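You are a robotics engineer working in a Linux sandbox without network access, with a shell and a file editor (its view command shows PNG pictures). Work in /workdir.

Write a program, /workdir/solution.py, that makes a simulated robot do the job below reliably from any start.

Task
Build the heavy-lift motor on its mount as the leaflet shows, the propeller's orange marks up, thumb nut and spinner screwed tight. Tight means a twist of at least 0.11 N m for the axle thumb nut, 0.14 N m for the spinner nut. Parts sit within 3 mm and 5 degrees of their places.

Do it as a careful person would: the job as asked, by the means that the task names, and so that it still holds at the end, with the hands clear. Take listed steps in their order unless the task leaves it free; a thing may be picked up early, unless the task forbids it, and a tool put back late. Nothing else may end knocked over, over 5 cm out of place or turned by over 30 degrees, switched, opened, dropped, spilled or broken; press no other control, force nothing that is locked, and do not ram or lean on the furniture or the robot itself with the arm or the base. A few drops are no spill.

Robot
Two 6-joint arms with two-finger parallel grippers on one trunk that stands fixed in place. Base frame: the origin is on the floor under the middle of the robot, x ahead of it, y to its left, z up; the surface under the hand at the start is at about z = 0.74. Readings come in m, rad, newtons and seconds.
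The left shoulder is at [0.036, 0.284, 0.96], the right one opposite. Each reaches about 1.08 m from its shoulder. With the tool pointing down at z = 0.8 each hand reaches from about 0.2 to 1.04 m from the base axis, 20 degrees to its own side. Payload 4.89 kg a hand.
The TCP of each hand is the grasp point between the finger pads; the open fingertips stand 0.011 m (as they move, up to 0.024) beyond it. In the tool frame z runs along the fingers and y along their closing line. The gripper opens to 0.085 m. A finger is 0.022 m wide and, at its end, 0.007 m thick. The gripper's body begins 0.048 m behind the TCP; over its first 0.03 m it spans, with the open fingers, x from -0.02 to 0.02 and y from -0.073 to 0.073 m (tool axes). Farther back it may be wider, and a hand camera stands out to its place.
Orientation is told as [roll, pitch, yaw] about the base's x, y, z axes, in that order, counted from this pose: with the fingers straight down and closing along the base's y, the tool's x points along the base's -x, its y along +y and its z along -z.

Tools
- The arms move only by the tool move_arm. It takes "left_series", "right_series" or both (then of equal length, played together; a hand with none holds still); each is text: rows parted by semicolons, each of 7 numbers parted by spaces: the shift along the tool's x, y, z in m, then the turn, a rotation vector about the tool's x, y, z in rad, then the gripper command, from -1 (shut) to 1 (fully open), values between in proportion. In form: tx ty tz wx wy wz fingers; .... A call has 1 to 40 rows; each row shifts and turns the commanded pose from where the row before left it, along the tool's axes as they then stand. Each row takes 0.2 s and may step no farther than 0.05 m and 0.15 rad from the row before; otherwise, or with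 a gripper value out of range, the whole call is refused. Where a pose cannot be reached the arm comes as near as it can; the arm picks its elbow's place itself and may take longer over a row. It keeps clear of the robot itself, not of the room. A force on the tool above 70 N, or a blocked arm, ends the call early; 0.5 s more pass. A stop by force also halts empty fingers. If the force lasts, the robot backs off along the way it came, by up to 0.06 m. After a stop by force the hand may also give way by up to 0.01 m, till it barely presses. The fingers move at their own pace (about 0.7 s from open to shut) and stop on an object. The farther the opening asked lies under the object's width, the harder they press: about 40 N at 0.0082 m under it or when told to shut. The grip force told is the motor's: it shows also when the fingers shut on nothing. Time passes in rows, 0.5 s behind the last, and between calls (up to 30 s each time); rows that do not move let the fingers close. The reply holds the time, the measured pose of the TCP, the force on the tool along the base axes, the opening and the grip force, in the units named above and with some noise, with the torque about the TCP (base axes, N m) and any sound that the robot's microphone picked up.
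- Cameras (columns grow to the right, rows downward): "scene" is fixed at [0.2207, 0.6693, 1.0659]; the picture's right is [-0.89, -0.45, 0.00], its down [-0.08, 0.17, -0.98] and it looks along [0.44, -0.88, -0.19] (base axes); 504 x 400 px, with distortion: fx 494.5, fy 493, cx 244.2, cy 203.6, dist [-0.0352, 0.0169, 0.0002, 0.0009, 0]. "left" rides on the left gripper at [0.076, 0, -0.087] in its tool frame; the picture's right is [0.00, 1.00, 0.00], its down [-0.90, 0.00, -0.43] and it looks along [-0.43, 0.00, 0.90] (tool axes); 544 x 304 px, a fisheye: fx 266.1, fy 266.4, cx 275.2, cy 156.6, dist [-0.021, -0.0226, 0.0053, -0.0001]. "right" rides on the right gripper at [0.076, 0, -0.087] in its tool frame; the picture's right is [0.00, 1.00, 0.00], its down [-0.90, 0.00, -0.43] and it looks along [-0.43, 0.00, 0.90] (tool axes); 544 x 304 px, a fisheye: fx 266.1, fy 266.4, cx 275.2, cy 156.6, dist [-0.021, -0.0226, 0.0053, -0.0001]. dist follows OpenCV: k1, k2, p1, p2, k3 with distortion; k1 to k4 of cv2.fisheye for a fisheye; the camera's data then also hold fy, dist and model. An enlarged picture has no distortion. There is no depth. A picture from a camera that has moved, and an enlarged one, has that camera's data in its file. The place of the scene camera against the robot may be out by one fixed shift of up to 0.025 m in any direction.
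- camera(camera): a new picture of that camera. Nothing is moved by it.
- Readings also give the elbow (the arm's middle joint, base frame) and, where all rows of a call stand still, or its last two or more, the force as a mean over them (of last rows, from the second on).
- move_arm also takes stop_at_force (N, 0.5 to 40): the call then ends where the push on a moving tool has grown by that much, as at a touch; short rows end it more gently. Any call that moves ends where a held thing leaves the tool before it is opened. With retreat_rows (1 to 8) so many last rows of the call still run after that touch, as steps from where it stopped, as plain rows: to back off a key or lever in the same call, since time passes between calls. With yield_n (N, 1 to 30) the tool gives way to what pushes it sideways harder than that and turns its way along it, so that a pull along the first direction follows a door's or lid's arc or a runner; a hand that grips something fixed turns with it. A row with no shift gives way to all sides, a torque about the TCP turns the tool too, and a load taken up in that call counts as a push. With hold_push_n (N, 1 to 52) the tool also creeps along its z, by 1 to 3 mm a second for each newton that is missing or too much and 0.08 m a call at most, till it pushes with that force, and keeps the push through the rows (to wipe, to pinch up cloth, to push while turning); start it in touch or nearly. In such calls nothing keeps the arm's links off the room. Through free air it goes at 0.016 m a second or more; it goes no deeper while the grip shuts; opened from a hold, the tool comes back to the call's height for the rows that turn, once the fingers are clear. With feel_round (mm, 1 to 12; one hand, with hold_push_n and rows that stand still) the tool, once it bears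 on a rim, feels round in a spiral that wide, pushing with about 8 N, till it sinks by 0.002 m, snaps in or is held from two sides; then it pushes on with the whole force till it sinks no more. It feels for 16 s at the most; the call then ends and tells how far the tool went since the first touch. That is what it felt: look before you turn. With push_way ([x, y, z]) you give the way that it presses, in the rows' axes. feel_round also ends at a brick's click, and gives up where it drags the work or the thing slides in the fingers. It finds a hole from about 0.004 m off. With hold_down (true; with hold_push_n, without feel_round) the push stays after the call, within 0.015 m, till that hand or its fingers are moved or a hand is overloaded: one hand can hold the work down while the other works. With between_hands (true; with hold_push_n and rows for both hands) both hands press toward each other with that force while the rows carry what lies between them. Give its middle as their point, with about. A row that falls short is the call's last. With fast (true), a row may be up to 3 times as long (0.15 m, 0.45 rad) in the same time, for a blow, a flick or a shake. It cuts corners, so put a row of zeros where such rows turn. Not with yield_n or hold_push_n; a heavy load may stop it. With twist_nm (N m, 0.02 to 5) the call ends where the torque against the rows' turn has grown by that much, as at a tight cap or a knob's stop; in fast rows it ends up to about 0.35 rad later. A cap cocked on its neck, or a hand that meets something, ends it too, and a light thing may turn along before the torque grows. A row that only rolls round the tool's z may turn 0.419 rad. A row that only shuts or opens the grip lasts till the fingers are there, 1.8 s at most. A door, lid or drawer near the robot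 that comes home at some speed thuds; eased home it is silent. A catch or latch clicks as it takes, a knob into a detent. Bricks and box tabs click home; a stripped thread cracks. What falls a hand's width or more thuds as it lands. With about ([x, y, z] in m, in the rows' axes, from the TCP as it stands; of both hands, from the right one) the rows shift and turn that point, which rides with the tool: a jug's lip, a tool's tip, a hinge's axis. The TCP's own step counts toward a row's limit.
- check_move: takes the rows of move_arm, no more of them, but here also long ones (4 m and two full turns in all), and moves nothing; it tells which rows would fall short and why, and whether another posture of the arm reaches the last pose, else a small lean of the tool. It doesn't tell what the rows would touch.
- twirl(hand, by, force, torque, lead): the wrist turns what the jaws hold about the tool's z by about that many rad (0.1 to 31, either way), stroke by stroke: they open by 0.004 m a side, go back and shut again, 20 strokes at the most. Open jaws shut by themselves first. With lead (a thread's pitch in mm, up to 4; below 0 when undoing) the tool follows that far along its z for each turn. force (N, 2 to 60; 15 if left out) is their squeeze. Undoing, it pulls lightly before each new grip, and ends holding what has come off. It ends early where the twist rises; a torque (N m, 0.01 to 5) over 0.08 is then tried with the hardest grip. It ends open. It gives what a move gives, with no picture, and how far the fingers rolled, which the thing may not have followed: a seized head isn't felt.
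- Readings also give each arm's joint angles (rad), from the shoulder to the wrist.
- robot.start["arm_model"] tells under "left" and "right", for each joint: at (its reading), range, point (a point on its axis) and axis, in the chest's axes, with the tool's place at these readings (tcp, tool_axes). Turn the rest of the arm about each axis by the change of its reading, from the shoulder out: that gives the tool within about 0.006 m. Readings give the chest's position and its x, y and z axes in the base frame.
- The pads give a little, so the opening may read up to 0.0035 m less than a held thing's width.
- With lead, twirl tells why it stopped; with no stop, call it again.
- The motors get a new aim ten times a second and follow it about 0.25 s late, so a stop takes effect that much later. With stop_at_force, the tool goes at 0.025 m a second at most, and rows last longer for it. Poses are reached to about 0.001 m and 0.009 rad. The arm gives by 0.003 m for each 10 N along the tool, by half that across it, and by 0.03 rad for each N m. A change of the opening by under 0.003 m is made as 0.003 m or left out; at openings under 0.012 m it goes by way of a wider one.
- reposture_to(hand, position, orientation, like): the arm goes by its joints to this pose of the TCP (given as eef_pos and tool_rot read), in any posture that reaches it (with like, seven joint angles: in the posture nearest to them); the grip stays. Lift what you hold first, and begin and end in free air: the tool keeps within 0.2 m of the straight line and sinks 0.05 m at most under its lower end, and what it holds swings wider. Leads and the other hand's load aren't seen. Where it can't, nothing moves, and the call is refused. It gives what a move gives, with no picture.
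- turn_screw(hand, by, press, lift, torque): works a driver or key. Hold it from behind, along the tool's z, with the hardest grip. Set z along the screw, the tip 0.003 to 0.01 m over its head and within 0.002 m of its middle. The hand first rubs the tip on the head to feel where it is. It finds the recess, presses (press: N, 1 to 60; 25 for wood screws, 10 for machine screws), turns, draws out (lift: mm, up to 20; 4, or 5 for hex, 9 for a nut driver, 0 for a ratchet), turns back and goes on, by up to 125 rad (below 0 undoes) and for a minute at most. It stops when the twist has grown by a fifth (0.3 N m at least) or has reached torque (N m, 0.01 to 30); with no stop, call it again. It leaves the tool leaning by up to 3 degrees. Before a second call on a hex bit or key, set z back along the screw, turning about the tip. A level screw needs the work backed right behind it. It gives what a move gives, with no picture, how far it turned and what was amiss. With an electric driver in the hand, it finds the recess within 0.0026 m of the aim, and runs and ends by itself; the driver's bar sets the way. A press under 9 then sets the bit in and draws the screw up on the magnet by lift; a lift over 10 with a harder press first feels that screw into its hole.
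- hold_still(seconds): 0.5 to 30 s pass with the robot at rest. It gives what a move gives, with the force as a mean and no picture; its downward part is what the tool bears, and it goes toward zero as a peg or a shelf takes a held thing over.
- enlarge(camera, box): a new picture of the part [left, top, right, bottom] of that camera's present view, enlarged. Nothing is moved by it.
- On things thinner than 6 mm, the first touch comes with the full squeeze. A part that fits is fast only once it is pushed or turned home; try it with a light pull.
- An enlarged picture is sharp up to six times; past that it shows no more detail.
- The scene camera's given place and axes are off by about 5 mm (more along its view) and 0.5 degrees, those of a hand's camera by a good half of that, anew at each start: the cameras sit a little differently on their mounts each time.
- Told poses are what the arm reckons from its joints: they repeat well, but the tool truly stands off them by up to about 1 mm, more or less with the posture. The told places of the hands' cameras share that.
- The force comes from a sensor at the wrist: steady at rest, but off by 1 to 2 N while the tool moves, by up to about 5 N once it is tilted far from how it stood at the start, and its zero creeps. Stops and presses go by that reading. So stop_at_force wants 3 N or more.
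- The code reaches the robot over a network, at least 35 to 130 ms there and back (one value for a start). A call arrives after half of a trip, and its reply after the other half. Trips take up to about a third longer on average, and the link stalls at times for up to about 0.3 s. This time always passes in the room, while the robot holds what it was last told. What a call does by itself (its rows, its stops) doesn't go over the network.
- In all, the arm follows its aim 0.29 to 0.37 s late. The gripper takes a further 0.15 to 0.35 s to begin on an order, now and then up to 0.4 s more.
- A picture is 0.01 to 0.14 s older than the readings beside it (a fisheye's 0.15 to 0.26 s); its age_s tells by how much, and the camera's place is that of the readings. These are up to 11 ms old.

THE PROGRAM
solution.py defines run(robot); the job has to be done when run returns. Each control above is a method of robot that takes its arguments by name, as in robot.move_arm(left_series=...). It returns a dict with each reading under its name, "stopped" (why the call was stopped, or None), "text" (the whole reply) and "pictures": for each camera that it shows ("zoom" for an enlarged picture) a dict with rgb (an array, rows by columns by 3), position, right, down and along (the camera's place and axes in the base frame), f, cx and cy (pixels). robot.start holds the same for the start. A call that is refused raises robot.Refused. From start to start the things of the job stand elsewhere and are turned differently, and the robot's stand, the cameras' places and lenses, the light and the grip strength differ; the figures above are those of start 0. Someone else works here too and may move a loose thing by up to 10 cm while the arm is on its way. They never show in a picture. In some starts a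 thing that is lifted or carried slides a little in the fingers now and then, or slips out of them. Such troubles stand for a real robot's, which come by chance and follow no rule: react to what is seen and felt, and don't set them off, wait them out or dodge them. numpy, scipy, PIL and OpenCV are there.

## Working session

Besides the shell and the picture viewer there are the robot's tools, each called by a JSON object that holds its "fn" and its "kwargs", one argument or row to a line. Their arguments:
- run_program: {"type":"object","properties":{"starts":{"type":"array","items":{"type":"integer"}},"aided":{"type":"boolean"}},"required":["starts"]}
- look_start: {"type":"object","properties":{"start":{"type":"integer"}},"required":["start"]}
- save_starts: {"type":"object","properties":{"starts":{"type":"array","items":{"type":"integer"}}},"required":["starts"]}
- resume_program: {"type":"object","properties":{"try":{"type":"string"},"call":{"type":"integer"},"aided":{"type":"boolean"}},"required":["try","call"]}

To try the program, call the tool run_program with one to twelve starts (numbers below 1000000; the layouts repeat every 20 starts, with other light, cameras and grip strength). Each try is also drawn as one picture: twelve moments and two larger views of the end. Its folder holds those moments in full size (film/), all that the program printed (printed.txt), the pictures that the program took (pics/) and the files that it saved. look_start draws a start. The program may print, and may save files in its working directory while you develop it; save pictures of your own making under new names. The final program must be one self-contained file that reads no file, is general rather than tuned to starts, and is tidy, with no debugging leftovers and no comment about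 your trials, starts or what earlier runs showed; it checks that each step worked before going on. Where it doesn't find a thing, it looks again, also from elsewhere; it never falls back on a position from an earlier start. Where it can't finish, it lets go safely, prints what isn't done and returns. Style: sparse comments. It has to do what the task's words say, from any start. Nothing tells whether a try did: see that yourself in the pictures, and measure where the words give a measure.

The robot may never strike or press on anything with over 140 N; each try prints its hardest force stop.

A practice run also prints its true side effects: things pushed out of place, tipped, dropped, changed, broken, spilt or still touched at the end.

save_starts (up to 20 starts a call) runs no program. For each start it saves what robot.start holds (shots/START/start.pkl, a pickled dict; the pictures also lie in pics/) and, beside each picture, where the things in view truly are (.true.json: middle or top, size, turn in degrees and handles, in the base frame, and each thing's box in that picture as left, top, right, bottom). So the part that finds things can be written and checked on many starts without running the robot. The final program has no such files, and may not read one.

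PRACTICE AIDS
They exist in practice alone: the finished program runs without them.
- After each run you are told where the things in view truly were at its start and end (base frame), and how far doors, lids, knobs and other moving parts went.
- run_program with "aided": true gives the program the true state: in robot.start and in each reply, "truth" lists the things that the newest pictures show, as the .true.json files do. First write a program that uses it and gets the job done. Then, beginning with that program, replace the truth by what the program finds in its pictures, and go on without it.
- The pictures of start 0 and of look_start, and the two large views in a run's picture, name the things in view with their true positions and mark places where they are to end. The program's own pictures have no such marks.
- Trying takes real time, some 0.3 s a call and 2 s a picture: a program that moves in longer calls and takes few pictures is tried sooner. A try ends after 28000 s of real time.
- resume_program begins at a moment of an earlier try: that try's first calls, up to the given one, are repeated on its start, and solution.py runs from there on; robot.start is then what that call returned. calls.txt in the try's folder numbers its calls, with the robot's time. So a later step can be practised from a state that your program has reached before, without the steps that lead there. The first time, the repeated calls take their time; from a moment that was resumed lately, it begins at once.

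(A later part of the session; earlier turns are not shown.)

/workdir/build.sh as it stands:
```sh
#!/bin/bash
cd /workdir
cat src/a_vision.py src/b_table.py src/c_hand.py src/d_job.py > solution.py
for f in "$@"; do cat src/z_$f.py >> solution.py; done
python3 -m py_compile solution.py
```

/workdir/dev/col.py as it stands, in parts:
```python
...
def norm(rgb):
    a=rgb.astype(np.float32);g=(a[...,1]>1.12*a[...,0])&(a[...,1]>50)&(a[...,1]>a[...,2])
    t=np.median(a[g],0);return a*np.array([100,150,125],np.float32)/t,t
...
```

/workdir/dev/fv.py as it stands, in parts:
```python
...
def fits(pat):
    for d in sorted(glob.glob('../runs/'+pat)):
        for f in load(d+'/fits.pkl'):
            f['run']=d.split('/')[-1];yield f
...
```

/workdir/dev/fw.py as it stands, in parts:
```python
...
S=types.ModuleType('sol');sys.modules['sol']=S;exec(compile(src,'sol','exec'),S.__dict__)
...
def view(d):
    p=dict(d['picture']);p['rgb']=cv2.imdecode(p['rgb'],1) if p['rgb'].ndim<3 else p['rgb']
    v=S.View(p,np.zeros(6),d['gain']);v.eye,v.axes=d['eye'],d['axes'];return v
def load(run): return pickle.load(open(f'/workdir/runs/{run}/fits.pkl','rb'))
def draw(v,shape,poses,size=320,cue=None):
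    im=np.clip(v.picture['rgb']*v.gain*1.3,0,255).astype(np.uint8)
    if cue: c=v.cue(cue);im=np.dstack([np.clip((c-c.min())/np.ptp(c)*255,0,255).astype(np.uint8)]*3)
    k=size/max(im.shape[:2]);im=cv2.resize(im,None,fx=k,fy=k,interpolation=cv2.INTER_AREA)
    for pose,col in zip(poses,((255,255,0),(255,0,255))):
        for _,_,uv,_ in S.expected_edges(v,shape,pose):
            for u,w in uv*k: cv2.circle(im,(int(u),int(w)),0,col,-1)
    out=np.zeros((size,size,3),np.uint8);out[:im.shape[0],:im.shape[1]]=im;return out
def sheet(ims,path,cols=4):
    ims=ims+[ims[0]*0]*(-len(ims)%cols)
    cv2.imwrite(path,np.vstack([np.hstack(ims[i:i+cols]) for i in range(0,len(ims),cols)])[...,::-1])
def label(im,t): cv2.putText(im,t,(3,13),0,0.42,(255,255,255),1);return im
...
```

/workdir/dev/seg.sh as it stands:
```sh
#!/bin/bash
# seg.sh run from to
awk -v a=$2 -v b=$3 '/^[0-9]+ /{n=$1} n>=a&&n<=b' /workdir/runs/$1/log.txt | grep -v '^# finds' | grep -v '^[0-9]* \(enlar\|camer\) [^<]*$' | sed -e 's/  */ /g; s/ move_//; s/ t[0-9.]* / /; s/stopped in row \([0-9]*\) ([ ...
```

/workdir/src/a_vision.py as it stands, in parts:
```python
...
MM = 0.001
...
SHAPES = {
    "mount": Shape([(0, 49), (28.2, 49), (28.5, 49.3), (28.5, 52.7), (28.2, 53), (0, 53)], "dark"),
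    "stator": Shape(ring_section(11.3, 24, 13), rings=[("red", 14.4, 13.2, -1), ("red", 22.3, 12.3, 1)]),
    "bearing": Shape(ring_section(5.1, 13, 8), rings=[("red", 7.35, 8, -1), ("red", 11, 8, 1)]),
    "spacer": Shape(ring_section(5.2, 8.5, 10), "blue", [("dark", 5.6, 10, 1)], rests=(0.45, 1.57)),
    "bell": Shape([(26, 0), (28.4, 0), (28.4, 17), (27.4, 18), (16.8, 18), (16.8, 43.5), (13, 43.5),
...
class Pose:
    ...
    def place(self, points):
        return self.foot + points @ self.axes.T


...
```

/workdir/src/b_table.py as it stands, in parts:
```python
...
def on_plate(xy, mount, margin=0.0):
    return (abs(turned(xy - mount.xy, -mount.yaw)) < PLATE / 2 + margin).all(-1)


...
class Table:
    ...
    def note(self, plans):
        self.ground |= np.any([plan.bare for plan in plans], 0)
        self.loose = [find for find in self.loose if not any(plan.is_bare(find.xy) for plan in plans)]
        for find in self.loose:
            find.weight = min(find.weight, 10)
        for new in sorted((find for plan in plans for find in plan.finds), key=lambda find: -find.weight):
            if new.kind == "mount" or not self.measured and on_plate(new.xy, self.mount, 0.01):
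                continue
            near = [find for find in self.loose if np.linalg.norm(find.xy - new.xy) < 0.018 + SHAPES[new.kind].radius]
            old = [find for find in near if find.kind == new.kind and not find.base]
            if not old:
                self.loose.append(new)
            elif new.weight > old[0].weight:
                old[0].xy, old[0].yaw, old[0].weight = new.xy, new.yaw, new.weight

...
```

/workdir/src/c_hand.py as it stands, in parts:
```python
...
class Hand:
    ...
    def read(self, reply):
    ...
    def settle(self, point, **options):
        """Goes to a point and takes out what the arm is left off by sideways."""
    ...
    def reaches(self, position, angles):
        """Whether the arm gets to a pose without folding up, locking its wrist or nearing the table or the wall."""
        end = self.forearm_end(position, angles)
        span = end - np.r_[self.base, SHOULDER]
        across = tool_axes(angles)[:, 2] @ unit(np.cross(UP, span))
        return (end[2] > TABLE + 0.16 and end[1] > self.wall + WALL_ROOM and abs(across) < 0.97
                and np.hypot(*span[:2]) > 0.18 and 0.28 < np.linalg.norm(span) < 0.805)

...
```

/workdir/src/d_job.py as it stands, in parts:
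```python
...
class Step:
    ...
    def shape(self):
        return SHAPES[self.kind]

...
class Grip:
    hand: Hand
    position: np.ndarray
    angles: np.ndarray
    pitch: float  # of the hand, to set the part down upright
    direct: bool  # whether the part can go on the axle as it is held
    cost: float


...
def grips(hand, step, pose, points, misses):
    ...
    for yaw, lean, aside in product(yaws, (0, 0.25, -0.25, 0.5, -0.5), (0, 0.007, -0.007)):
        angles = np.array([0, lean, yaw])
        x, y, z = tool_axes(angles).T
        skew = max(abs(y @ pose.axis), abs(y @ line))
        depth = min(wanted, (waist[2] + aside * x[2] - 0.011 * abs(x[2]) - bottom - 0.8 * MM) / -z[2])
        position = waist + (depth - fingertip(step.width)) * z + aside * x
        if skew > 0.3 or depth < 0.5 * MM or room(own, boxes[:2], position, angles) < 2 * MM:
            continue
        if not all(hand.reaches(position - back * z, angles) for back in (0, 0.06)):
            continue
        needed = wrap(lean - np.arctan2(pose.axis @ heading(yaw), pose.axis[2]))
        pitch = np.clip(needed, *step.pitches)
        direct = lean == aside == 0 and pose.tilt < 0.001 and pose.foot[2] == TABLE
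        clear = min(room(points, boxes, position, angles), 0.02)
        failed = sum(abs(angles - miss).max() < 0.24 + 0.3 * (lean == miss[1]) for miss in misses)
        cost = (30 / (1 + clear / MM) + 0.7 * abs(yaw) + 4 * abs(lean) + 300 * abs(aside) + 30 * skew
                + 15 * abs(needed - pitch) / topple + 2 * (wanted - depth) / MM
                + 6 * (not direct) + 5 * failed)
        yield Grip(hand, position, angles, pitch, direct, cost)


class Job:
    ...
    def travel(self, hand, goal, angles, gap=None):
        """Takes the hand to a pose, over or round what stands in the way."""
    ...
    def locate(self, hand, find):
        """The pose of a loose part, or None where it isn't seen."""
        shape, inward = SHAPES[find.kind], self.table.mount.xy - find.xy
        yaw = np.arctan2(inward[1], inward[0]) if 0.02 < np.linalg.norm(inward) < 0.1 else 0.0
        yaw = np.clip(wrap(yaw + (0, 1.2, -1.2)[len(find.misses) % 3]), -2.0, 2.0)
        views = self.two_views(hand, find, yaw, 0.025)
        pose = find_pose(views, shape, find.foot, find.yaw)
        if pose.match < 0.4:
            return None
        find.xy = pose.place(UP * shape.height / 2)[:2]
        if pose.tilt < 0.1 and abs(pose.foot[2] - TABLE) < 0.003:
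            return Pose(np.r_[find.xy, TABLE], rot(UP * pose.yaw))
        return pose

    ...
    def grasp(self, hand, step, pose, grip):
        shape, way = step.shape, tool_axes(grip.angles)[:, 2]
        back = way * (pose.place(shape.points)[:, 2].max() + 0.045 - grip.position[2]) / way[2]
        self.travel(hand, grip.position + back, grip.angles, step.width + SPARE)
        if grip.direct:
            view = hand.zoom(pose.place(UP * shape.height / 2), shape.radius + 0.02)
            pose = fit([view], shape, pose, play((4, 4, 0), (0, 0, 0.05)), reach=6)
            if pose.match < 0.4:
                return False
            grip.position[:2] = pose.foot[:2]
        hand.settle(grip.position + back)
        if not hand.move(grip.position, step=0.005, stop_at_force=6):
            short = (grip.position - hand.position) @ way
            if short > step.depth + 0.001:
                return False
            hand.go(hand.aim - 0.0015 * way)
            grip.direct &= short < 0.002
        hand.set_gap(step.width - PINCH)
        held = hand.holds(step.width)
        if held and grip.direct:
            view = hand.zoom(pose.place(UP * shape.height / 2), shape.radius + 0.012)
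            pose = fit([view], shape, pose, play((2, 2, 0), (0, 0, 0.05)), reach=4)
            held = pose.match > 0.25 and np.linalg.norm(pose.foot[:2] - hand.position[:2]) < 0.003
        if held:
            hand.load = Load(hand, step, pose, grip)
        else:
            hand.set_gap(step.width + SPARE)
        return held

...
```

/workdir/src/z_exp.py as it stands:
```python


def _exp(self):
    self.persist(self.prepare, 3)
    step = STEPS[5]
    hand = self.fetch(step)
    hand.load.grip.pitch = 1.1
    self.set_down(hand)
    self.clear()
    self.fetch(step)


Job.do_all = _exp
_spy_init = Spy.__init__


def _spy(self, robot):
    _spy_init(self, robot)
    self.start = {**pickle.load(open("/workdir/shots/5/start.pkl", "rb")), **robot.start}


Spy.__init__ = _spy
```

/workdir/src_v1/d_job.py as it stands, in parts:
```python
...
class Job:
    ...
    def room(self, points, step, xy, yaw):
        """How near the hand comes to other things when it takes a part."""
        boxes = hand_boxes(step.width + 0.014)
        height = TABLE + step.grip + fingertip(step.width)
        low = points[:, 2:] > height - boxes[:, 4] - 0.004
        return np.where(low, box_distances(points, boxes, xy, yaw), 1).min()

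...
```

```bash
cd /workdir && rm src/z_exp.py
cat > dev/t_match.py <<'E'
import glob,pickle,numpy as np,collections,sys
names={'stator':'stator','bearing':'bearing','spacer':'spacer','bell':'bell','nut':'thumb nut','propeller':'propeller','spinner':'spinner'}
H={'stator':.013,'bearing':.008,'spacer':.01,'bell':.057,'nut':.0255,'propeller':.008,'spinner':.037}
R=collections.defaultdict(list)
for d in sorted(glob.glob('/workdir/runs/0*/fits.pkl')):
    if d.split('/')[-2][:3] not in sys.argv[1:]: continue
    for f in pickle.load(open(d,'rb')):
        if not f['who'].endswith('locate>pose') or not f['truth']: continue
        foot,axes,m=f['out'];c=foot+axes[:,2]*H[f['kind']]/2
        T=[t for t in f['truth'] if names[f['kind']] in t['name']]
        e=min([np.linalg.norm(np.array(t['centre'][:2])-c[:2]) for t in T],default=1)
        tilt=np.degrees(np.arccos(axes[2,2].clip(-1,1)))
        R[f['kind'],'true' if e<0.012 else 'false','up' if tilt<25 else 'inv' if tilt>150 else 'lie'].append((round(m,2),d.split('/')[-2][:3]+d.split('/')[-2][9:]+':'+str(f['n'])))
for k in sorted(R):
    v=sorted(R[k]);print(k,len(v),v[:3] if k[1]=='true' else v[-3:])
E
python3 dev/t_match.py 018 019 020 021 022; dev/seg.sh 022_start63 100 400 200 | grep "^#\|<prop" | grep -v "^# fit" | tail -22 | cut -c1-190; dev/seg.sh 022_start75 200 900 200 | grep -A14 "INJECT thumb" | grep "^#\|<nut" | cut -c1-190
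```

```text
('bearing', 'false', 'up') 4 [(np.float64(1.0), '02262:978'), (np.float64(1.0), '02265:373'), (np.float64(1.0), '02265:398')]
('bearing', 'true', 'lie') 53 [(np.float64(0.12), '02056:1286'), (np.float64(0.12), '02056:2088'), (np.float64(0.12), '02056:2621')]
('bearing', 'true', 'up') 98 [(np.float64(0.11), '02056:1555'), (np.float64(0.11), '02056:2753'), (np.float64(0.11), '02056:753')]
('bell', 'false', 'lie') 12 [(np.float64(0.37), '02053:490'), (np.float64(0.37), '02262:99'), (np.float64(0.38), '02262:105')]
('bell', 'true', 'lie') 39 [(np.float64(0.52), '02057:234'), (np.float64(0.73), '02164:74'), (np.float64(0.73), '02262:155')]
('bell', 'true', 'up') 75 [(np.float64(0.61), '02052:232'), (np.float64(0.61), '02053:186'), (np.float64(0.61), '02166:182')]
('nut', 'false', 'inv') 1 [(np.float64(0.86), '02262:1019')]
('nut', 'false', 'lie') 2 [(np.float64(0.91), '02265:439'), (np.float64(0.94), '02262:1036')]
('nut', 'false', 'up') 3 [(np.float64(0.73), '02265:455'), (np.float64(0.79), '02265:471'), (np.float64(0.83), '02262:1052')]
('nut', 'true', 'inv') 2 [(np.float64(0.71), '02166:477'), (np.float64(0.84), '02055:280')]
('nut', 'true', 'lie') 10 [(np.float64(0.78), '02055:297'), (np.float64(0.88), '01940:232'), (np.float64(0.88), '02061:239')]
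('nut', 'true', 'up') 47 [(np.float64(0.75), '01825:275'), (np.float64(0.75), '01940:248'), (np.float64(0.76), '01833:180')]
('propeller', 'false', 'inv') 4 [(np.float64(0.11), '02262:801'), (np.float64(0.13), '02262:533'), (np.float64(0.13), '02262:539')]
('propeller', 'false', 'lie') 3 [(np.float64(0.16), '02262:694'), (np.float64(0.25), '02262:279'), (np.float64(0.42), '02262:684')]
('propeller', 'false', 'up') 32 [(np.float64(0.43), '02262:827'), (np.float64(0.44), '02262:791'), (np.float64(0.45), '02262:755')]
('propeller', 'true', 'inv') 6 [(np.float64(0.8), '02167:198'), (np.float64(0.85), '02266:229'), (np.float64(0.86), '02162:388')]
('propeller', 'true', 'lie') 82 [(np.float64(0.17), '02059:564'), (np.float64(0.18), '02059:1458'), (np.float64(0.18), '02059:1773')]
('propeller', 'true', 'up') 162 [(np.float64(0.17), '02059:2264'), (np.float64(0.18), '02055:1223'), (np.float64(0.18), '02059:1099')]
('spacer', 'false', 'lie') 1 [(np.float64(1.0), '02265:569')]
('spacer', 'false', 'up') 2 [(np.float64(0.84), '02262:1152'), (np.float64(0.84), '02265:586')]
('spacer', 'true', 'lie') 2 [(np.float64(0.9), '02056:217'), (np.float64(0.98), '02052:127')]
('spacer', 'true', 'up') 52 [(np.float64(0.73), '01942:103'), (np.float64(0.78), '02164:673'), (np.float64(0.79), '02275:562')]
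('spinner', 'false', 'lie') 2 [(np.float64(0.79), '02262:1094'), (np.float64(0.83), '02265:511')]
('spinner', 'false', 'up') 2 [(np.float64(0.8), '02262:1111'), (np.float64(0.84), '02265:528')]
('spinner', 'true', 'lie') 16 [(np.float64(0.75), '01828:290'), (np.float64(0.76), '02058:502'), (np.float64(0.79), '02058:472')]
('spinner', 'true', 'up') 43 [(np.float64(0.72), '02267:356'), (np.float64(0.73), '01833:247'), (np.float64(0.76), '01828:308')]
('stator', 'true', 'lie') 2 [(np.float64(0.7), '02166:350'), (np.float64(0.72), '02265:295')]
('stator', 'true', 'up') 62 [(np.float64(0.91), '02262:916'), (np.float64(0.92), '02058:73'), (np.float64(0.93), '02058:52')]
# FAILED propeller DeadEnd('the propeller was not found')
# pose stator moved [0.3 0.9] at [0.7092 0.2851 0.739 ] tilt 1.2 match 0.98
# grip stator 0.0 (True, ([0., 0., 0.]), (0.0), True_, (1.4))
# INJECT stator share 0.33 [0.6972 0.1964 0.8716]
# pose stator moved [8.8 4.2] at [0.6948 0.2076 0.739 ] tilt 0.2 match 0.99
# grip stator 0.0 (True, ([0. , 0. , 0.17]), (0.0), True_, (1.6))
# INJECT stator share 0.43 [0.6863 0.1268 0.8771]
# pose stator moved [3.2 8. ] at [0.6717 0.1228 0.7389] tilt 0.8 match 0.97
# grip stator 0.0 (True, ([0. , 0. , 1.22]), (0.0), True_, (2.6))
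# pose bearing moved [1.1 0.8] at [0.6598 0.1922 0.74 ] tilt 1.1 match 1.00
# grip lower bearing 0.0 (True, ([ 0., 0., -0.]), (0.0), True_, (1.4))
# INJECT lower bearing share 0.00 [0.6596 0.1928 0.9129]
# pose bearing moved [1.1 1. ] at [0.657 0.1924 0.7394] tilt 1.2 match 1.00
# grip lower bearing 0.0 (True, ([ 0., 0., -0.]), (0.0), True_, (1.4))
# INJECT lower bearing share 0.00 [0.6566 0.1932 0.8986]
# pose bearing moved [1.3 1.1] at [0.6586 0.191 0.7391] tilt 3.9 match 1.00
# grip lower bearing 0.0 (True, ([ 0., 0., -0.]), (0.0), True_, (1.4))
# pose nut moved [-0.6 1.6] at [0.659 0.0933 0.7418] tilt 0.6 match 0.89
# grip thumb nut 0.0 (True, ([0. , 0. , 1.05]), (0.0), True_, (3.7))
# INJECT thumb nut share 0.00 [0.6596 0.0929 0.9158]
# pose nut moved [-0.8 0.9] at [0.6542 0.0908 0.7403] tilt 0.5 match 0.81
# grip thumb nut 0.0 (True, ([0. , 0. , 1.22]), (0.0), True_, (3.8))
# INJECT thumb nut share 0.00 [ 0.4464 -0.1471 0.8512]
427 camer r plan>look <nut [0.536,-0.048,0.753] z[0.74,0.766] y-8.0 tilt 0> <nut [0.547,-0.017,0.758] z[0.74,0.777] y158.0 tilt 0>
```

```bash
cd /workdir && grep "<" runs/022_start62/log.txt | tail -4 | cut -c1-220; dev/seg.sh 022_start62 900 985 200 | grep "^#\|set_down\|<" | cut -c1-180; echo; dev/seg.sh 022_start63 100 400 200 | grep "^#\|<prop" | grep -v "^# fit" | grep -B12 "FAILED prop" | cut -c1-190; dev/seg.sh 022_start75 420 560 200 | grep "^#\|<" | head -20 | cut -c1-190
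```

```text
860 camer r plan>look <propeller [0.56,-0.359,0.744] z[0.74,0.748] y47.0 tilt 0>
878 camer r plan>look <stator [0.329,-0.194,0.747] z[0.74,0.754] y171.0 tilt 0>
901 enlar l grasp>zoom <stator [0.329,-0.195,0.747] z[0.74,0.754] y170.0 tilt 0>
909 camer l plan>look <stator [0.427,-0.17,0.747] z[0.74,0.754] y50.0 tilt 180>
901 enlar l grasp>zoom <stator [0.329,-0.195,0.747] z[0.74,0.754] y170.0 tilt 0>
# fit stator grasp moved [ 0.3 -0.8 0. ] at [ 0.33 -0.1943 0.74 ] tilt 0.0 match 0.88
# INJECT stator share 0.00 [ 0.3297 -0.1941 0.8645]
909 camer l plan>look <stator [0.427,-0.17,0.747] z[0.74,0.754] y50.0 tilt 180>
# pose stator moved [-0.1 -0.2] at [ 0.4274 -0.1697 0.7412] tilt 0.3 match 0.91
# grip stator 0.0 (True, ([0., 0., 0.]), (0.0), True_, (1.4))
# fit stator grasp moved [0.2 0.1 0. ] at [ 0.4276 -0.1697 0.74 ] tilt 0.0 match 0.97
# fit stator grasp moved [1.4 0.1 0. ] at [ 0.429 -0.1696 0.74 ] tilt 0.0 match 0.87
923 r clear>set_down [0.4275,-0.1697,0.7853] [-0.002,0.003,0.005] F[-0.4,-0.4,-1.2] gap 0.0475 17.9 ++ stops so far: 1,the hardest at 70 N
924 r clear>set_down [0.4402,-0.2001,0.7878] [0.002,0.003,-1.999] F[0.1,0.1,-1.2] gap 0.0475 18.0 ++ stops so far: 1,the hardest at 70 N
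925 r clear>set_down [0.4404,-0.1999,0.7631] [0.002,0.003,-1.997] F[0.6,-0.1,0.1] gap 0.0475 18.0 STOP r15 touch ++ stops so far: 1,the hardest at 70 N
926 r clear>set_down [0.4401,-0.1997,0.764] [0.002,0.003,-1.997] F[-0.2,-0.1,-0.7] gap 0.0475 17.9 ++ stops so far: 1,the hardest at 70 N
927 r set_down>release [0.4401,-0.1997,0.764] [0.002,0.003,-1.997] F[-0.2,0.1,0.2] gap 0.0612 0.0 ++ stops so far: 1,the hardest at 70 N
# pose bearing moved [1.2 1.1] at [0.5412 0.0493 0.7392] tilt 1.4 match 1.00
# grip lower bearing 0.0 (True, ([0., 0., 0.]), (0.0), True_, (1.4))
# fit bearing grasp moved [-0.1 -0.1 0. ] at [0.541 0.0492 0.74 ] tilt 0.0 match 1.00
# fit bearing grasp moved [0.3 0. 0. ] at [0.5413 0.0492 0.74 ] tilt 0.0 match 1.00
# INJECT lower bearing share 0.00 [0.5404 0.0492 0.9178]
# pose bearing moved [0.7 0.8] at [0.5461 0.1011 0.7397] tilt 0.7 match 1.00
# grip lower bearing 0.0 (True, ([ 0., 0., -0.]), (0.0), True_, (1.4))
# fit bearing grasp moved [0.7 0.1 0. ] at [0.5468 0.1011 0.74 ] tilt 0.0 match 1.00
# fit bearing grasp moved [ 0. -0. 0.] at [0.5468 0.1011 0.74 ] tilt 0.0 match 1.00
# INJECT lower bearing share 0.19 [0.5619 0.0585 0.8612]
# pose bearing moved [1.1 1.1] at [0.5508 0.0861 0.7393] tilt 1.4 match 1.00
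# grip lower bearing 0.0 (True, ([0., 0., 0.]), (0.0), True_, (1.4))
# fit bearing grasp moved [0.2 0.1 0. ] at [0.5509 0.0862 0.74 ] tilt 0.0 match 1.00
# fit bearing grasp moved [0.3 0.1 0. ] at [0.5512 0.0862 0.74 ] tilt 0.0 match 1.00
985 l clear>set_down [0.5507,0.086,0.786] [-0.002,0.005,0.005] F[0.5,-0.5,-0.4] gap 0.0256 17.3 ++ stops so far: 1,the hardest at 70 N

# INJECT rotor bell share 0.00 [ 0.4466 -0.0947 0.86 ]
# pose bell moved [0.4 1. ] at [0.3077 0.0068 0.7406] tilt 0.5 match 0.65
# grip rotor bell 0.0 (True, ([0., 0., 0.]), (0.0), True_, (1.4))
# pose propeller moved [0.6 0.6] at [ 0.6664 -0.3394 0.7409] tilt 3.5 match 1.00
# grip propeller 0.0 (True, ([ 0. , 0. , -0.42]), (0.0), True_, (3.0))
162 enlar r grasp>zoom <propeller [0.666,-0.339,0.744] z[0.74,0.748] y-24.0 tilt 0>
# INJECT propeller share 0.10 [ 0.6672 -0.3048 0.9108]
170 camer r plan>look <propeller [0.654,-0.309,0.744] z[0.74,0.748] y-11.0 tilt 0>
# pose propeller moved [0.4 0.9] at [ 0.6543 -0.3094 0.7397] tilt 1.5 match 1.00
# grip propeller 0.0 (True, ([ 0. , 0. , -0.19]), (0.0), True_, (1.6))
# INJECT propeller share 0.21 [ 0.659 -0.241 0.8674]
192 camer r plan>look <propeller [0.692,-0.218,0.76] z[0.734,0.786] y-46.0 tilt 90>
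# FAILED propeller DeadEnd('the propeller was not found')
# INJECT thumb nut share 0.00 [ 0.4464 -0.1471 0.8512]
427 camer r plan>look <nut [0.536,-0.048,0.753] z[0.74,0.766] y-8.0 tilt 0> <nut [0.547,-0.017,0.758] z[0.74,0.777] y158.0 tilt 0>
# FAILED thumb nut DeadEnd('the thumb nut was not found')
# pose spinner moved [ 4.5 10.9] at [ 0.5478 -0.0181 0.7397] tilt 0.9 match 0.78
# grip spinner 0.0 (True, ([ 0., 0., -0.]), (0.0), True_, (1.4))
# fit spinner grasp moved [0.1 0.3 0. ] at [ 0.5476 -0.0179 0.74 ] tilt 0.0 match 0.83
# pose spinner moved [ 4.4 11.2] at [ 0.5476 -0.018 0.7402] tilt 0.9 match 0.78
# grip spinner 0.0 (True, ([0. , 0. , 0.7]), (0.0), True_, (1.9))
# fit spinner grasp moved [0. 0.3 0. ] at [ 0.5475 -0.0179 0.74 ] tilt 0.0 match 0.74
488 enlar r grasp>zoom <nut [0.548,-0.018,0.759] z[0.74,0.777] y158.0 tilt 0>
# fit spinner grasp moved [-0.3 0.3 0. ] at [ 0.5472 -0.0176 0.74 ] tilt 0.0 match 0.39
# INJECT spinner share 0.37 [0.5764 0.014 0.8771]
496 camer r plan>look <nut [0.525,-0.004,0.757] z[0.728,0.787] y64.0 tilt 143>
# pose spinner moved [-5.2 -0.7] at [ 0.5362 -0.001 0.772 ] tilt 142.4 match 0.83
# grip spinner 2.49 (True, ([ 0. , -0.5 , 0.67]), (1.1), False, (44.2))
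516 camer r plan>look <nut [0.688,-0.07,0.758] z[0.733,0.782] y17.0 tilt 90>
# pose spinner moved [ 0.7 -1.7] at [ 0.6826 -0.0534 0.7562] tilt 88.1 match 0.91
# grip spinner 1.54 (True, ([ 0. , -0.5 , 1.86]), (1.04), False, (10.7))
538 camer r plan>look <nut [0.716,-0.15,0.758] z[0.74,0.777] y-108.0 tilt 0>
# pose spinner moved [0.7 0.5] at [ 0.7163 -0.1513 0.7403] tilt 0.8 match 0.78
```

```bash
cd /workdir && python3 - <<'E'
import sys; sys.path.insert(0,'dev')
from fw import *
ims=[]
F=[f for f in load('022_start65') if f['kind']=='stator']
print([(f['n'],f['who'][-10:]) for f in F])
for f in F:
    if f['n'] in (266,268,272,295,329,331,333,338):
        for d in f['views'][:2]:
            ims.append(label(draw(view(d),S.SHAPES['stator'],[],size=420),f"{f['n']} {f['who'][-9:]}"))
sheet(ims[:9],'dev/out.png',3)
E
```

```text
[(256, 'ocate>pose'), (258, 'etch>grasp'), (266, 'ocate>pose'), (268, 'etch>grasp'), (272, 'etch>grasp'), (295, 'ocate>pose'), (311, 'ocate>pose'), (313, 'etch>grasp'), (317, 'etch>grasp'), (332, 'ocate>pose'), (334, 'etch>grasp'), (338, 'etch>grasp')]
```

View /workdir/dev/out.png

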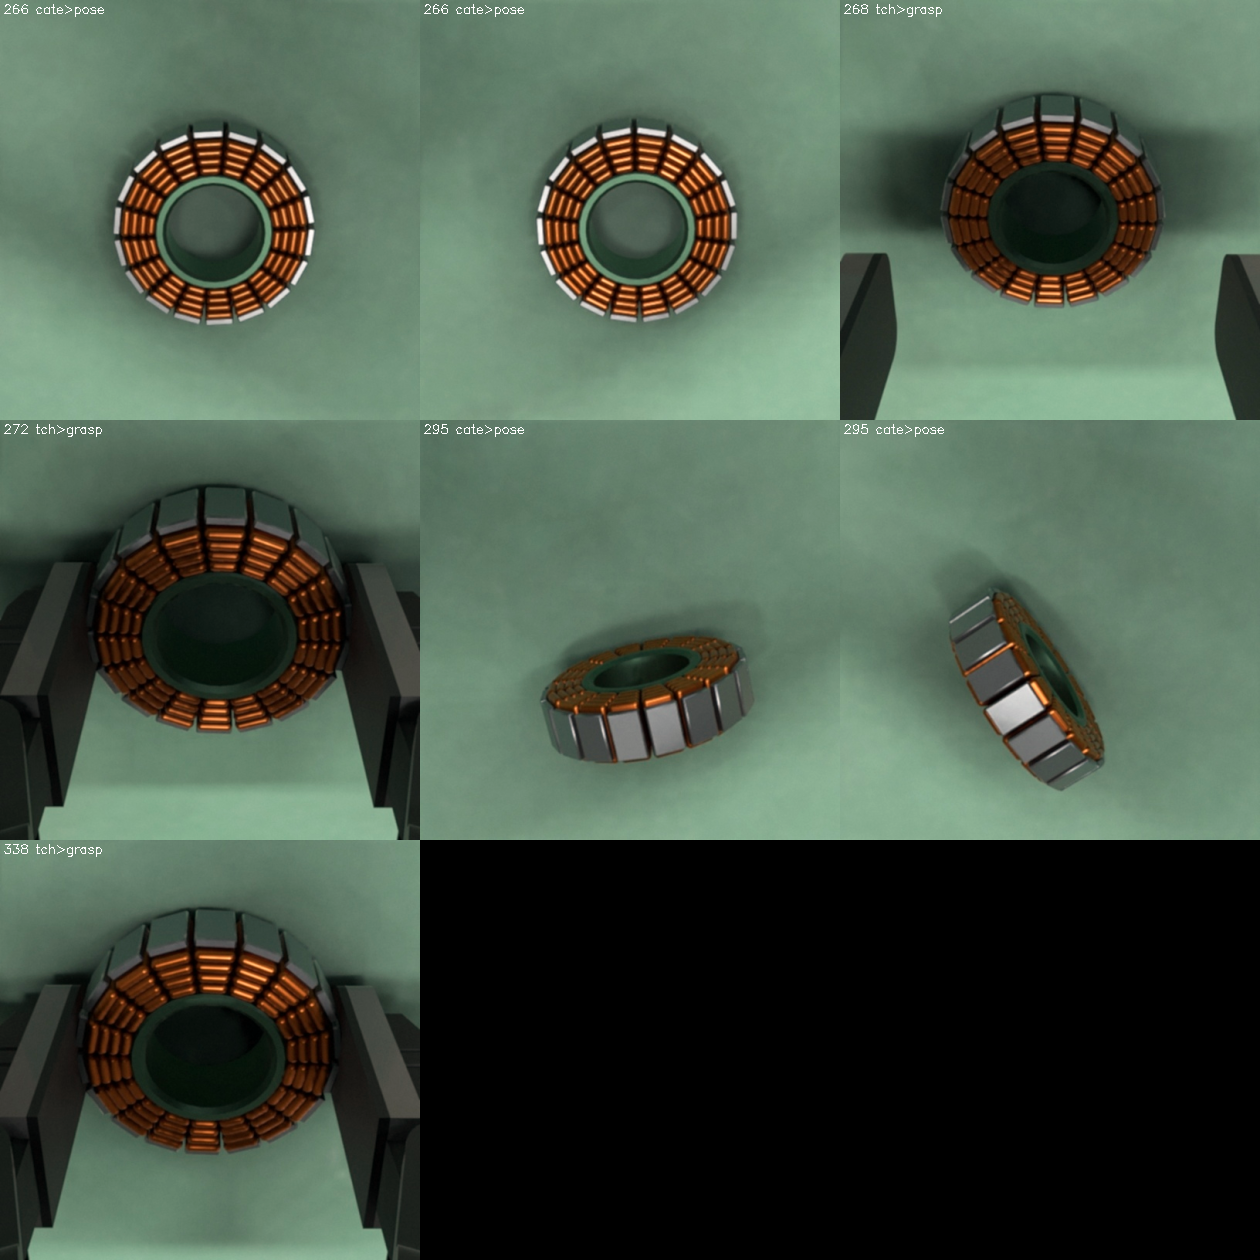

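```bash
cd /workdir && python3 - <<'E'
import re
p='src/d_job.py';s=open(p).read()
s=s.replace("""    position: np.ndarray
    angles: np.ndarray
    pitch: float  # of the hand""","""    position: np.ndarray
    angles: np.ndarray
    back: np.ndarray  # from there to where the fingers are still clear of the part
    pitch: float  # of the hand""")
s=s.replace("""        if not all(hand.reaches(position - back * z, angles) for back in (0, 0.06)):
            continue
""","""        back = z * (own[:, 2].max() + 0.045 - position[2]) / z[2]
        if not all(hand.reaches(place, angles) for place in (position, position + back)):
            continue
        if room(points, boxes, position + back, angles) < 2 * MM:
            continue
""")
s=s.replace("yield Grip(hand, position, angles, pitch, direct, cost)","yield Grip(hand, position, angles, back, pitch, direct, cost)")
s=s.replace("""        back = way * (pose.place(shape.points)[:, 2].max() + 0.045 - grip.position[2]) / way[2]
        self.travel(hand, grip.position + back,""","""        self.travel(hand, grip.position + grip.back,""")
s=s.replace("hand.settle(grip.position + back)","hand.settle(grip.position + grip.back)")
s=s.replace("""        if pose.match < 0.4:
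            return None""","""        if pose.match < 0.5:
            return None""")
open(p,'w').write(s)
p='src/b_table.py';s=open(p).read()
s=s.replace("""            if new.kind == "mount" or not self.measured and on_plate(new.xy, self.mount, 0.01):
                continue
""","""            doubtful = new.kind == "propeller" or not self.measured
            if new.kind == "mount" or doubtful and on_plate(new.xy, self.mount, 0.01 * (not self.measured)):
                continue
""")
open(p,'w').write(s)
E
for d in runs/016_* runs/017_* runs/018_* runs/019_* runs/02[012]_*; do grep -H "held thing left" $d/log.txt | grep -v "TROUBLE\|FAILED\|^.*:Trouble\|set_gap" | sed 's#runs/##; s#/log.txt##; s/stopped in row \([0-9]*\).*/r\1/; s/  */ /g' | cut -c1-150; done | head -60
```

```text
016_start25:126 move_ r lower>travel t235.6 [0.5359,-0.2156,0.9141] [0.002,0.0,-0.002] F[0.3,0.3,-0.4] T0.02 gap 0.0 29.8 STOP r7
016_start27:92 move_ r lower>travel t180.6 [0.6307,-0.0985,0.8926] [-0.002,0.003,0.005] F[-0.7,0.0,-0.2] T-0.01 gap 0.0 35.7 STOP r5
016_start28:73 move_ l lower>travel t133.5 [0.6425,0.2182,0.8333] [0.0,-0.002,0.0] F[0.1,-0.6,-1.4] T0.01 gap 0.0 21.2 STOP r4
016_start29:56 move_ l lower>travel t109.9 [0.767,0.0054,0.8724] [0.002,-0.002,-0.174] F[0.0,-0.1,-0.8] T0.0 gap 0.0115 2.4 STOP r7
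017_start25:195 move_ r _neg_build>lower t337.4 [0.4389,-0.3206,0.8872] [0.001,-0.007,0.0] F[0.5,-0.7,-0.4] T0.02 gap 0.0216 0.0 STOP r7
017_start25:401 move_ r _neg_build>lower t851.5 [0.4396,-0.0796,0.8825] [0.0,0.002,-0.002] F[0.7,-0.2,-0.1] T0.0 gap 0.0316 0.0 STOP r7
017_start32:151 move_ l _neg_build>lower t251.0 [0.5776,0.0999,0.8598] [0.002,-0.002,0.003] F[-0.1,-0.3,-0.9] T-0.01 gap 0.0216 0.0 STOP r6
018_start25:83 move_ r _all>lower t144.6 [0.731,-0.2201,0.8417] [0.004,0.0,0.0] F[0.5,-0.5,0.0] T0.01 gap 0.0205 0.0 STOP r5
018_start25:105 move_ r _all>lower t183.2 [0.7079,-0.1734,0.8917] [0.002,0.002,-0.003] F[0.2,-0.1,-0.2] T0.02 gap 0.0216 0.0 STOP r1
018_start28:63 move_ r clear>set_down t109.7 [0.5331,-0.0375,0.89] [-0.007,0.0,1.522] F[0.1,0.0,0.1] T0.02 gap 0.0444 0.0 STOP r13
018_start28:276 move_ r _all>lower t621.6 [0.704,-0.1972,0.9106] [0.005,0.002,-1.749] F[-0.1,-0.2,-0.3] T0.01 gap 0.0312 0.0 STOP r8
019_start40:218 move_ l _all>lower t433.6 [0.67,0.1704,0.9117] [-0.004,-0.007,0.0] F[0.1,0.2,0.2] T0.0 gap 0.0181 0.1 STOP r7
020_start53:215 move_ r look_over>straighten t425.7 [0.3932,-0.2633,0.828] [-0.005,0.251,0.902] F[0.7,0.1,-0.6] T-0.06 gap 0.0448 0.0 STOP r2
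020_start53:232 move_ r look_over>straighten t468.6 [0.3946,-0.2624,0.8273] [-0.002,0.251,0.879] F[0.8,0.2,-0.2] T-0.05 gap 0.0452 0.1 STOP r2
020_start53:300 move_ r look_over>straighten t618.4 [0.397,-0.2569,0.8488] [-0.005,0.248,0.873] F[0.4,0.2,0.6] T-0.05 gap 0.0452 0.0 STOP r3
020_start53:354 move_ r look_over>straighten t738.8 [0.3979,-0.2562,0.849] [0.004,-0.243,-2.271] F[1.4,0.2,0.5] T-0.08 gap 0.0455 0.1 STOP r3
020_start53:630 move_ r look_over>straighten t1327.5 [0.3989,-0.2558,0.8491] [0.0,0.253,0.885] F[0.8,0.7,0.1] T-0.07 gap 0.0452 0.0 STOP r3
020_start53:<run_path>.Trouble: the right hand was stopped: r3
020_start55:157 move_ l _dropping_lower>lower t276.5 [0.5126,0.0794,0.8498] [-0.005,0.001,-0.004] F[-0.4,-0.4,0.0] T0.0 gap 0.0224 0.0 STOP r5
020_start56:132 move_ l _dropping_lower>lower t262.2 [0.7772,0.1783,0.8732] [-0.002,0.002,0.0] F[0.3,-0.5,-0.6] T-0.03 gap 0.0215 0.0 STOP r7
020_start56:156 move_ l _dropping_lower>lower t306.8 [0.7771,0.1827,0.8651] [-0.002,-0.004,0.0] F[-0.1,0.0,-0.5] T-0.03 gap 0.022 0.1 STOP r6
020_start57:240 move_ r set_down>straighten t451.7 [0.6184,-0.2888,0.8316] [-0.004,-0.431,1.781] F[0.7,0.2,-0.5] T-0.02 gap 0.0299 0.0 STOP r5
020_start57:280 move_ r _dropping_lower>lower t554.2 [0.5405,-0.2291,0.913] [-0.007,0.004,-0.004] F[-0.3,-0.5,-0.1] T-0.03 gap 0.0304 0.0 STOP r7
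020_start57:306 move_ r look_over>straighten t618.1 [0.4199,-0.2434,0.8501] [0.003,0.242,-0.228] F[0.4,0.2,-0.3] T0.01 gap 0.0456 0.1 STOP r3
020_start57:323 move_ r look_over>straighten t664.9 [0.418,-0.2434,0.8418] [0.004,0.246,-0.237] F[0.5,0.3,-0.3] T0.0 gap 0.0449 0.1 STOP r3
020_start57:482 move_ r look_over>straighten t1005.7 [0.4171,-0.2441,0.8336] [-0.002,-0.249,2.896] F[0.3,0.4,-0.1] T0.02 gap 0.0452 0.1 STOP r2
020_start57:<run_path>.Trouble: the right hand was stopped: r2
020_start58:59 move_ r _dropping_lower>lower t107.4 [0.5824,-0.0036,0.8453] [0.0,-0.002,0.002] F[-0.3,-0.3,-0.8] T0.0 gap 0.044 0.0 STOP r5
020_start58:478 move_ r fetch>set_down t1078.9 [0.7376,-0.2722,0.8041] [0.003,-0.003,-0.551] F[2.0,0.0,-0.2] T0.01 gap 0.0308 0.0 STOP r13
021_start62:325 move_ r set_down>straighten t695.9 [0.6433,-0.2259,0.8033] [0.005,0.496,-0.187] F[-0.4,-0.2,0.4] T-0.02 gap 0.0364 0.0 STOP r3
022_start67:326 move_ r clear>set_down t657.8 [0.4941,-0.3285,0.7857] [-0.002,-0.002,-0.84] F[0.1,-0.4,0.7] T0.02 gap 0.044 0.1 STOP r9
022_start67:346 move_ r _juggle>_let_fall t693.7 [0.8014,-0.007,0.8016] [0.0,0.001,-0.004] F[0.0,-0.3,0.0] T0.0 gap 0.0196 0.1 STOP r2
022_start75:570 move_ l _juggle>_let_fall t1223.4 [0.6478,0.125,0.9043] [0.004,0.0,-1.573] F[0.2,-0.3,-0.3] T-0.02 gap 0.0132 0.1 STOP r7
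```

```bash
cd /workdir && ./build.sh dbg
```

```text
(no output)
```

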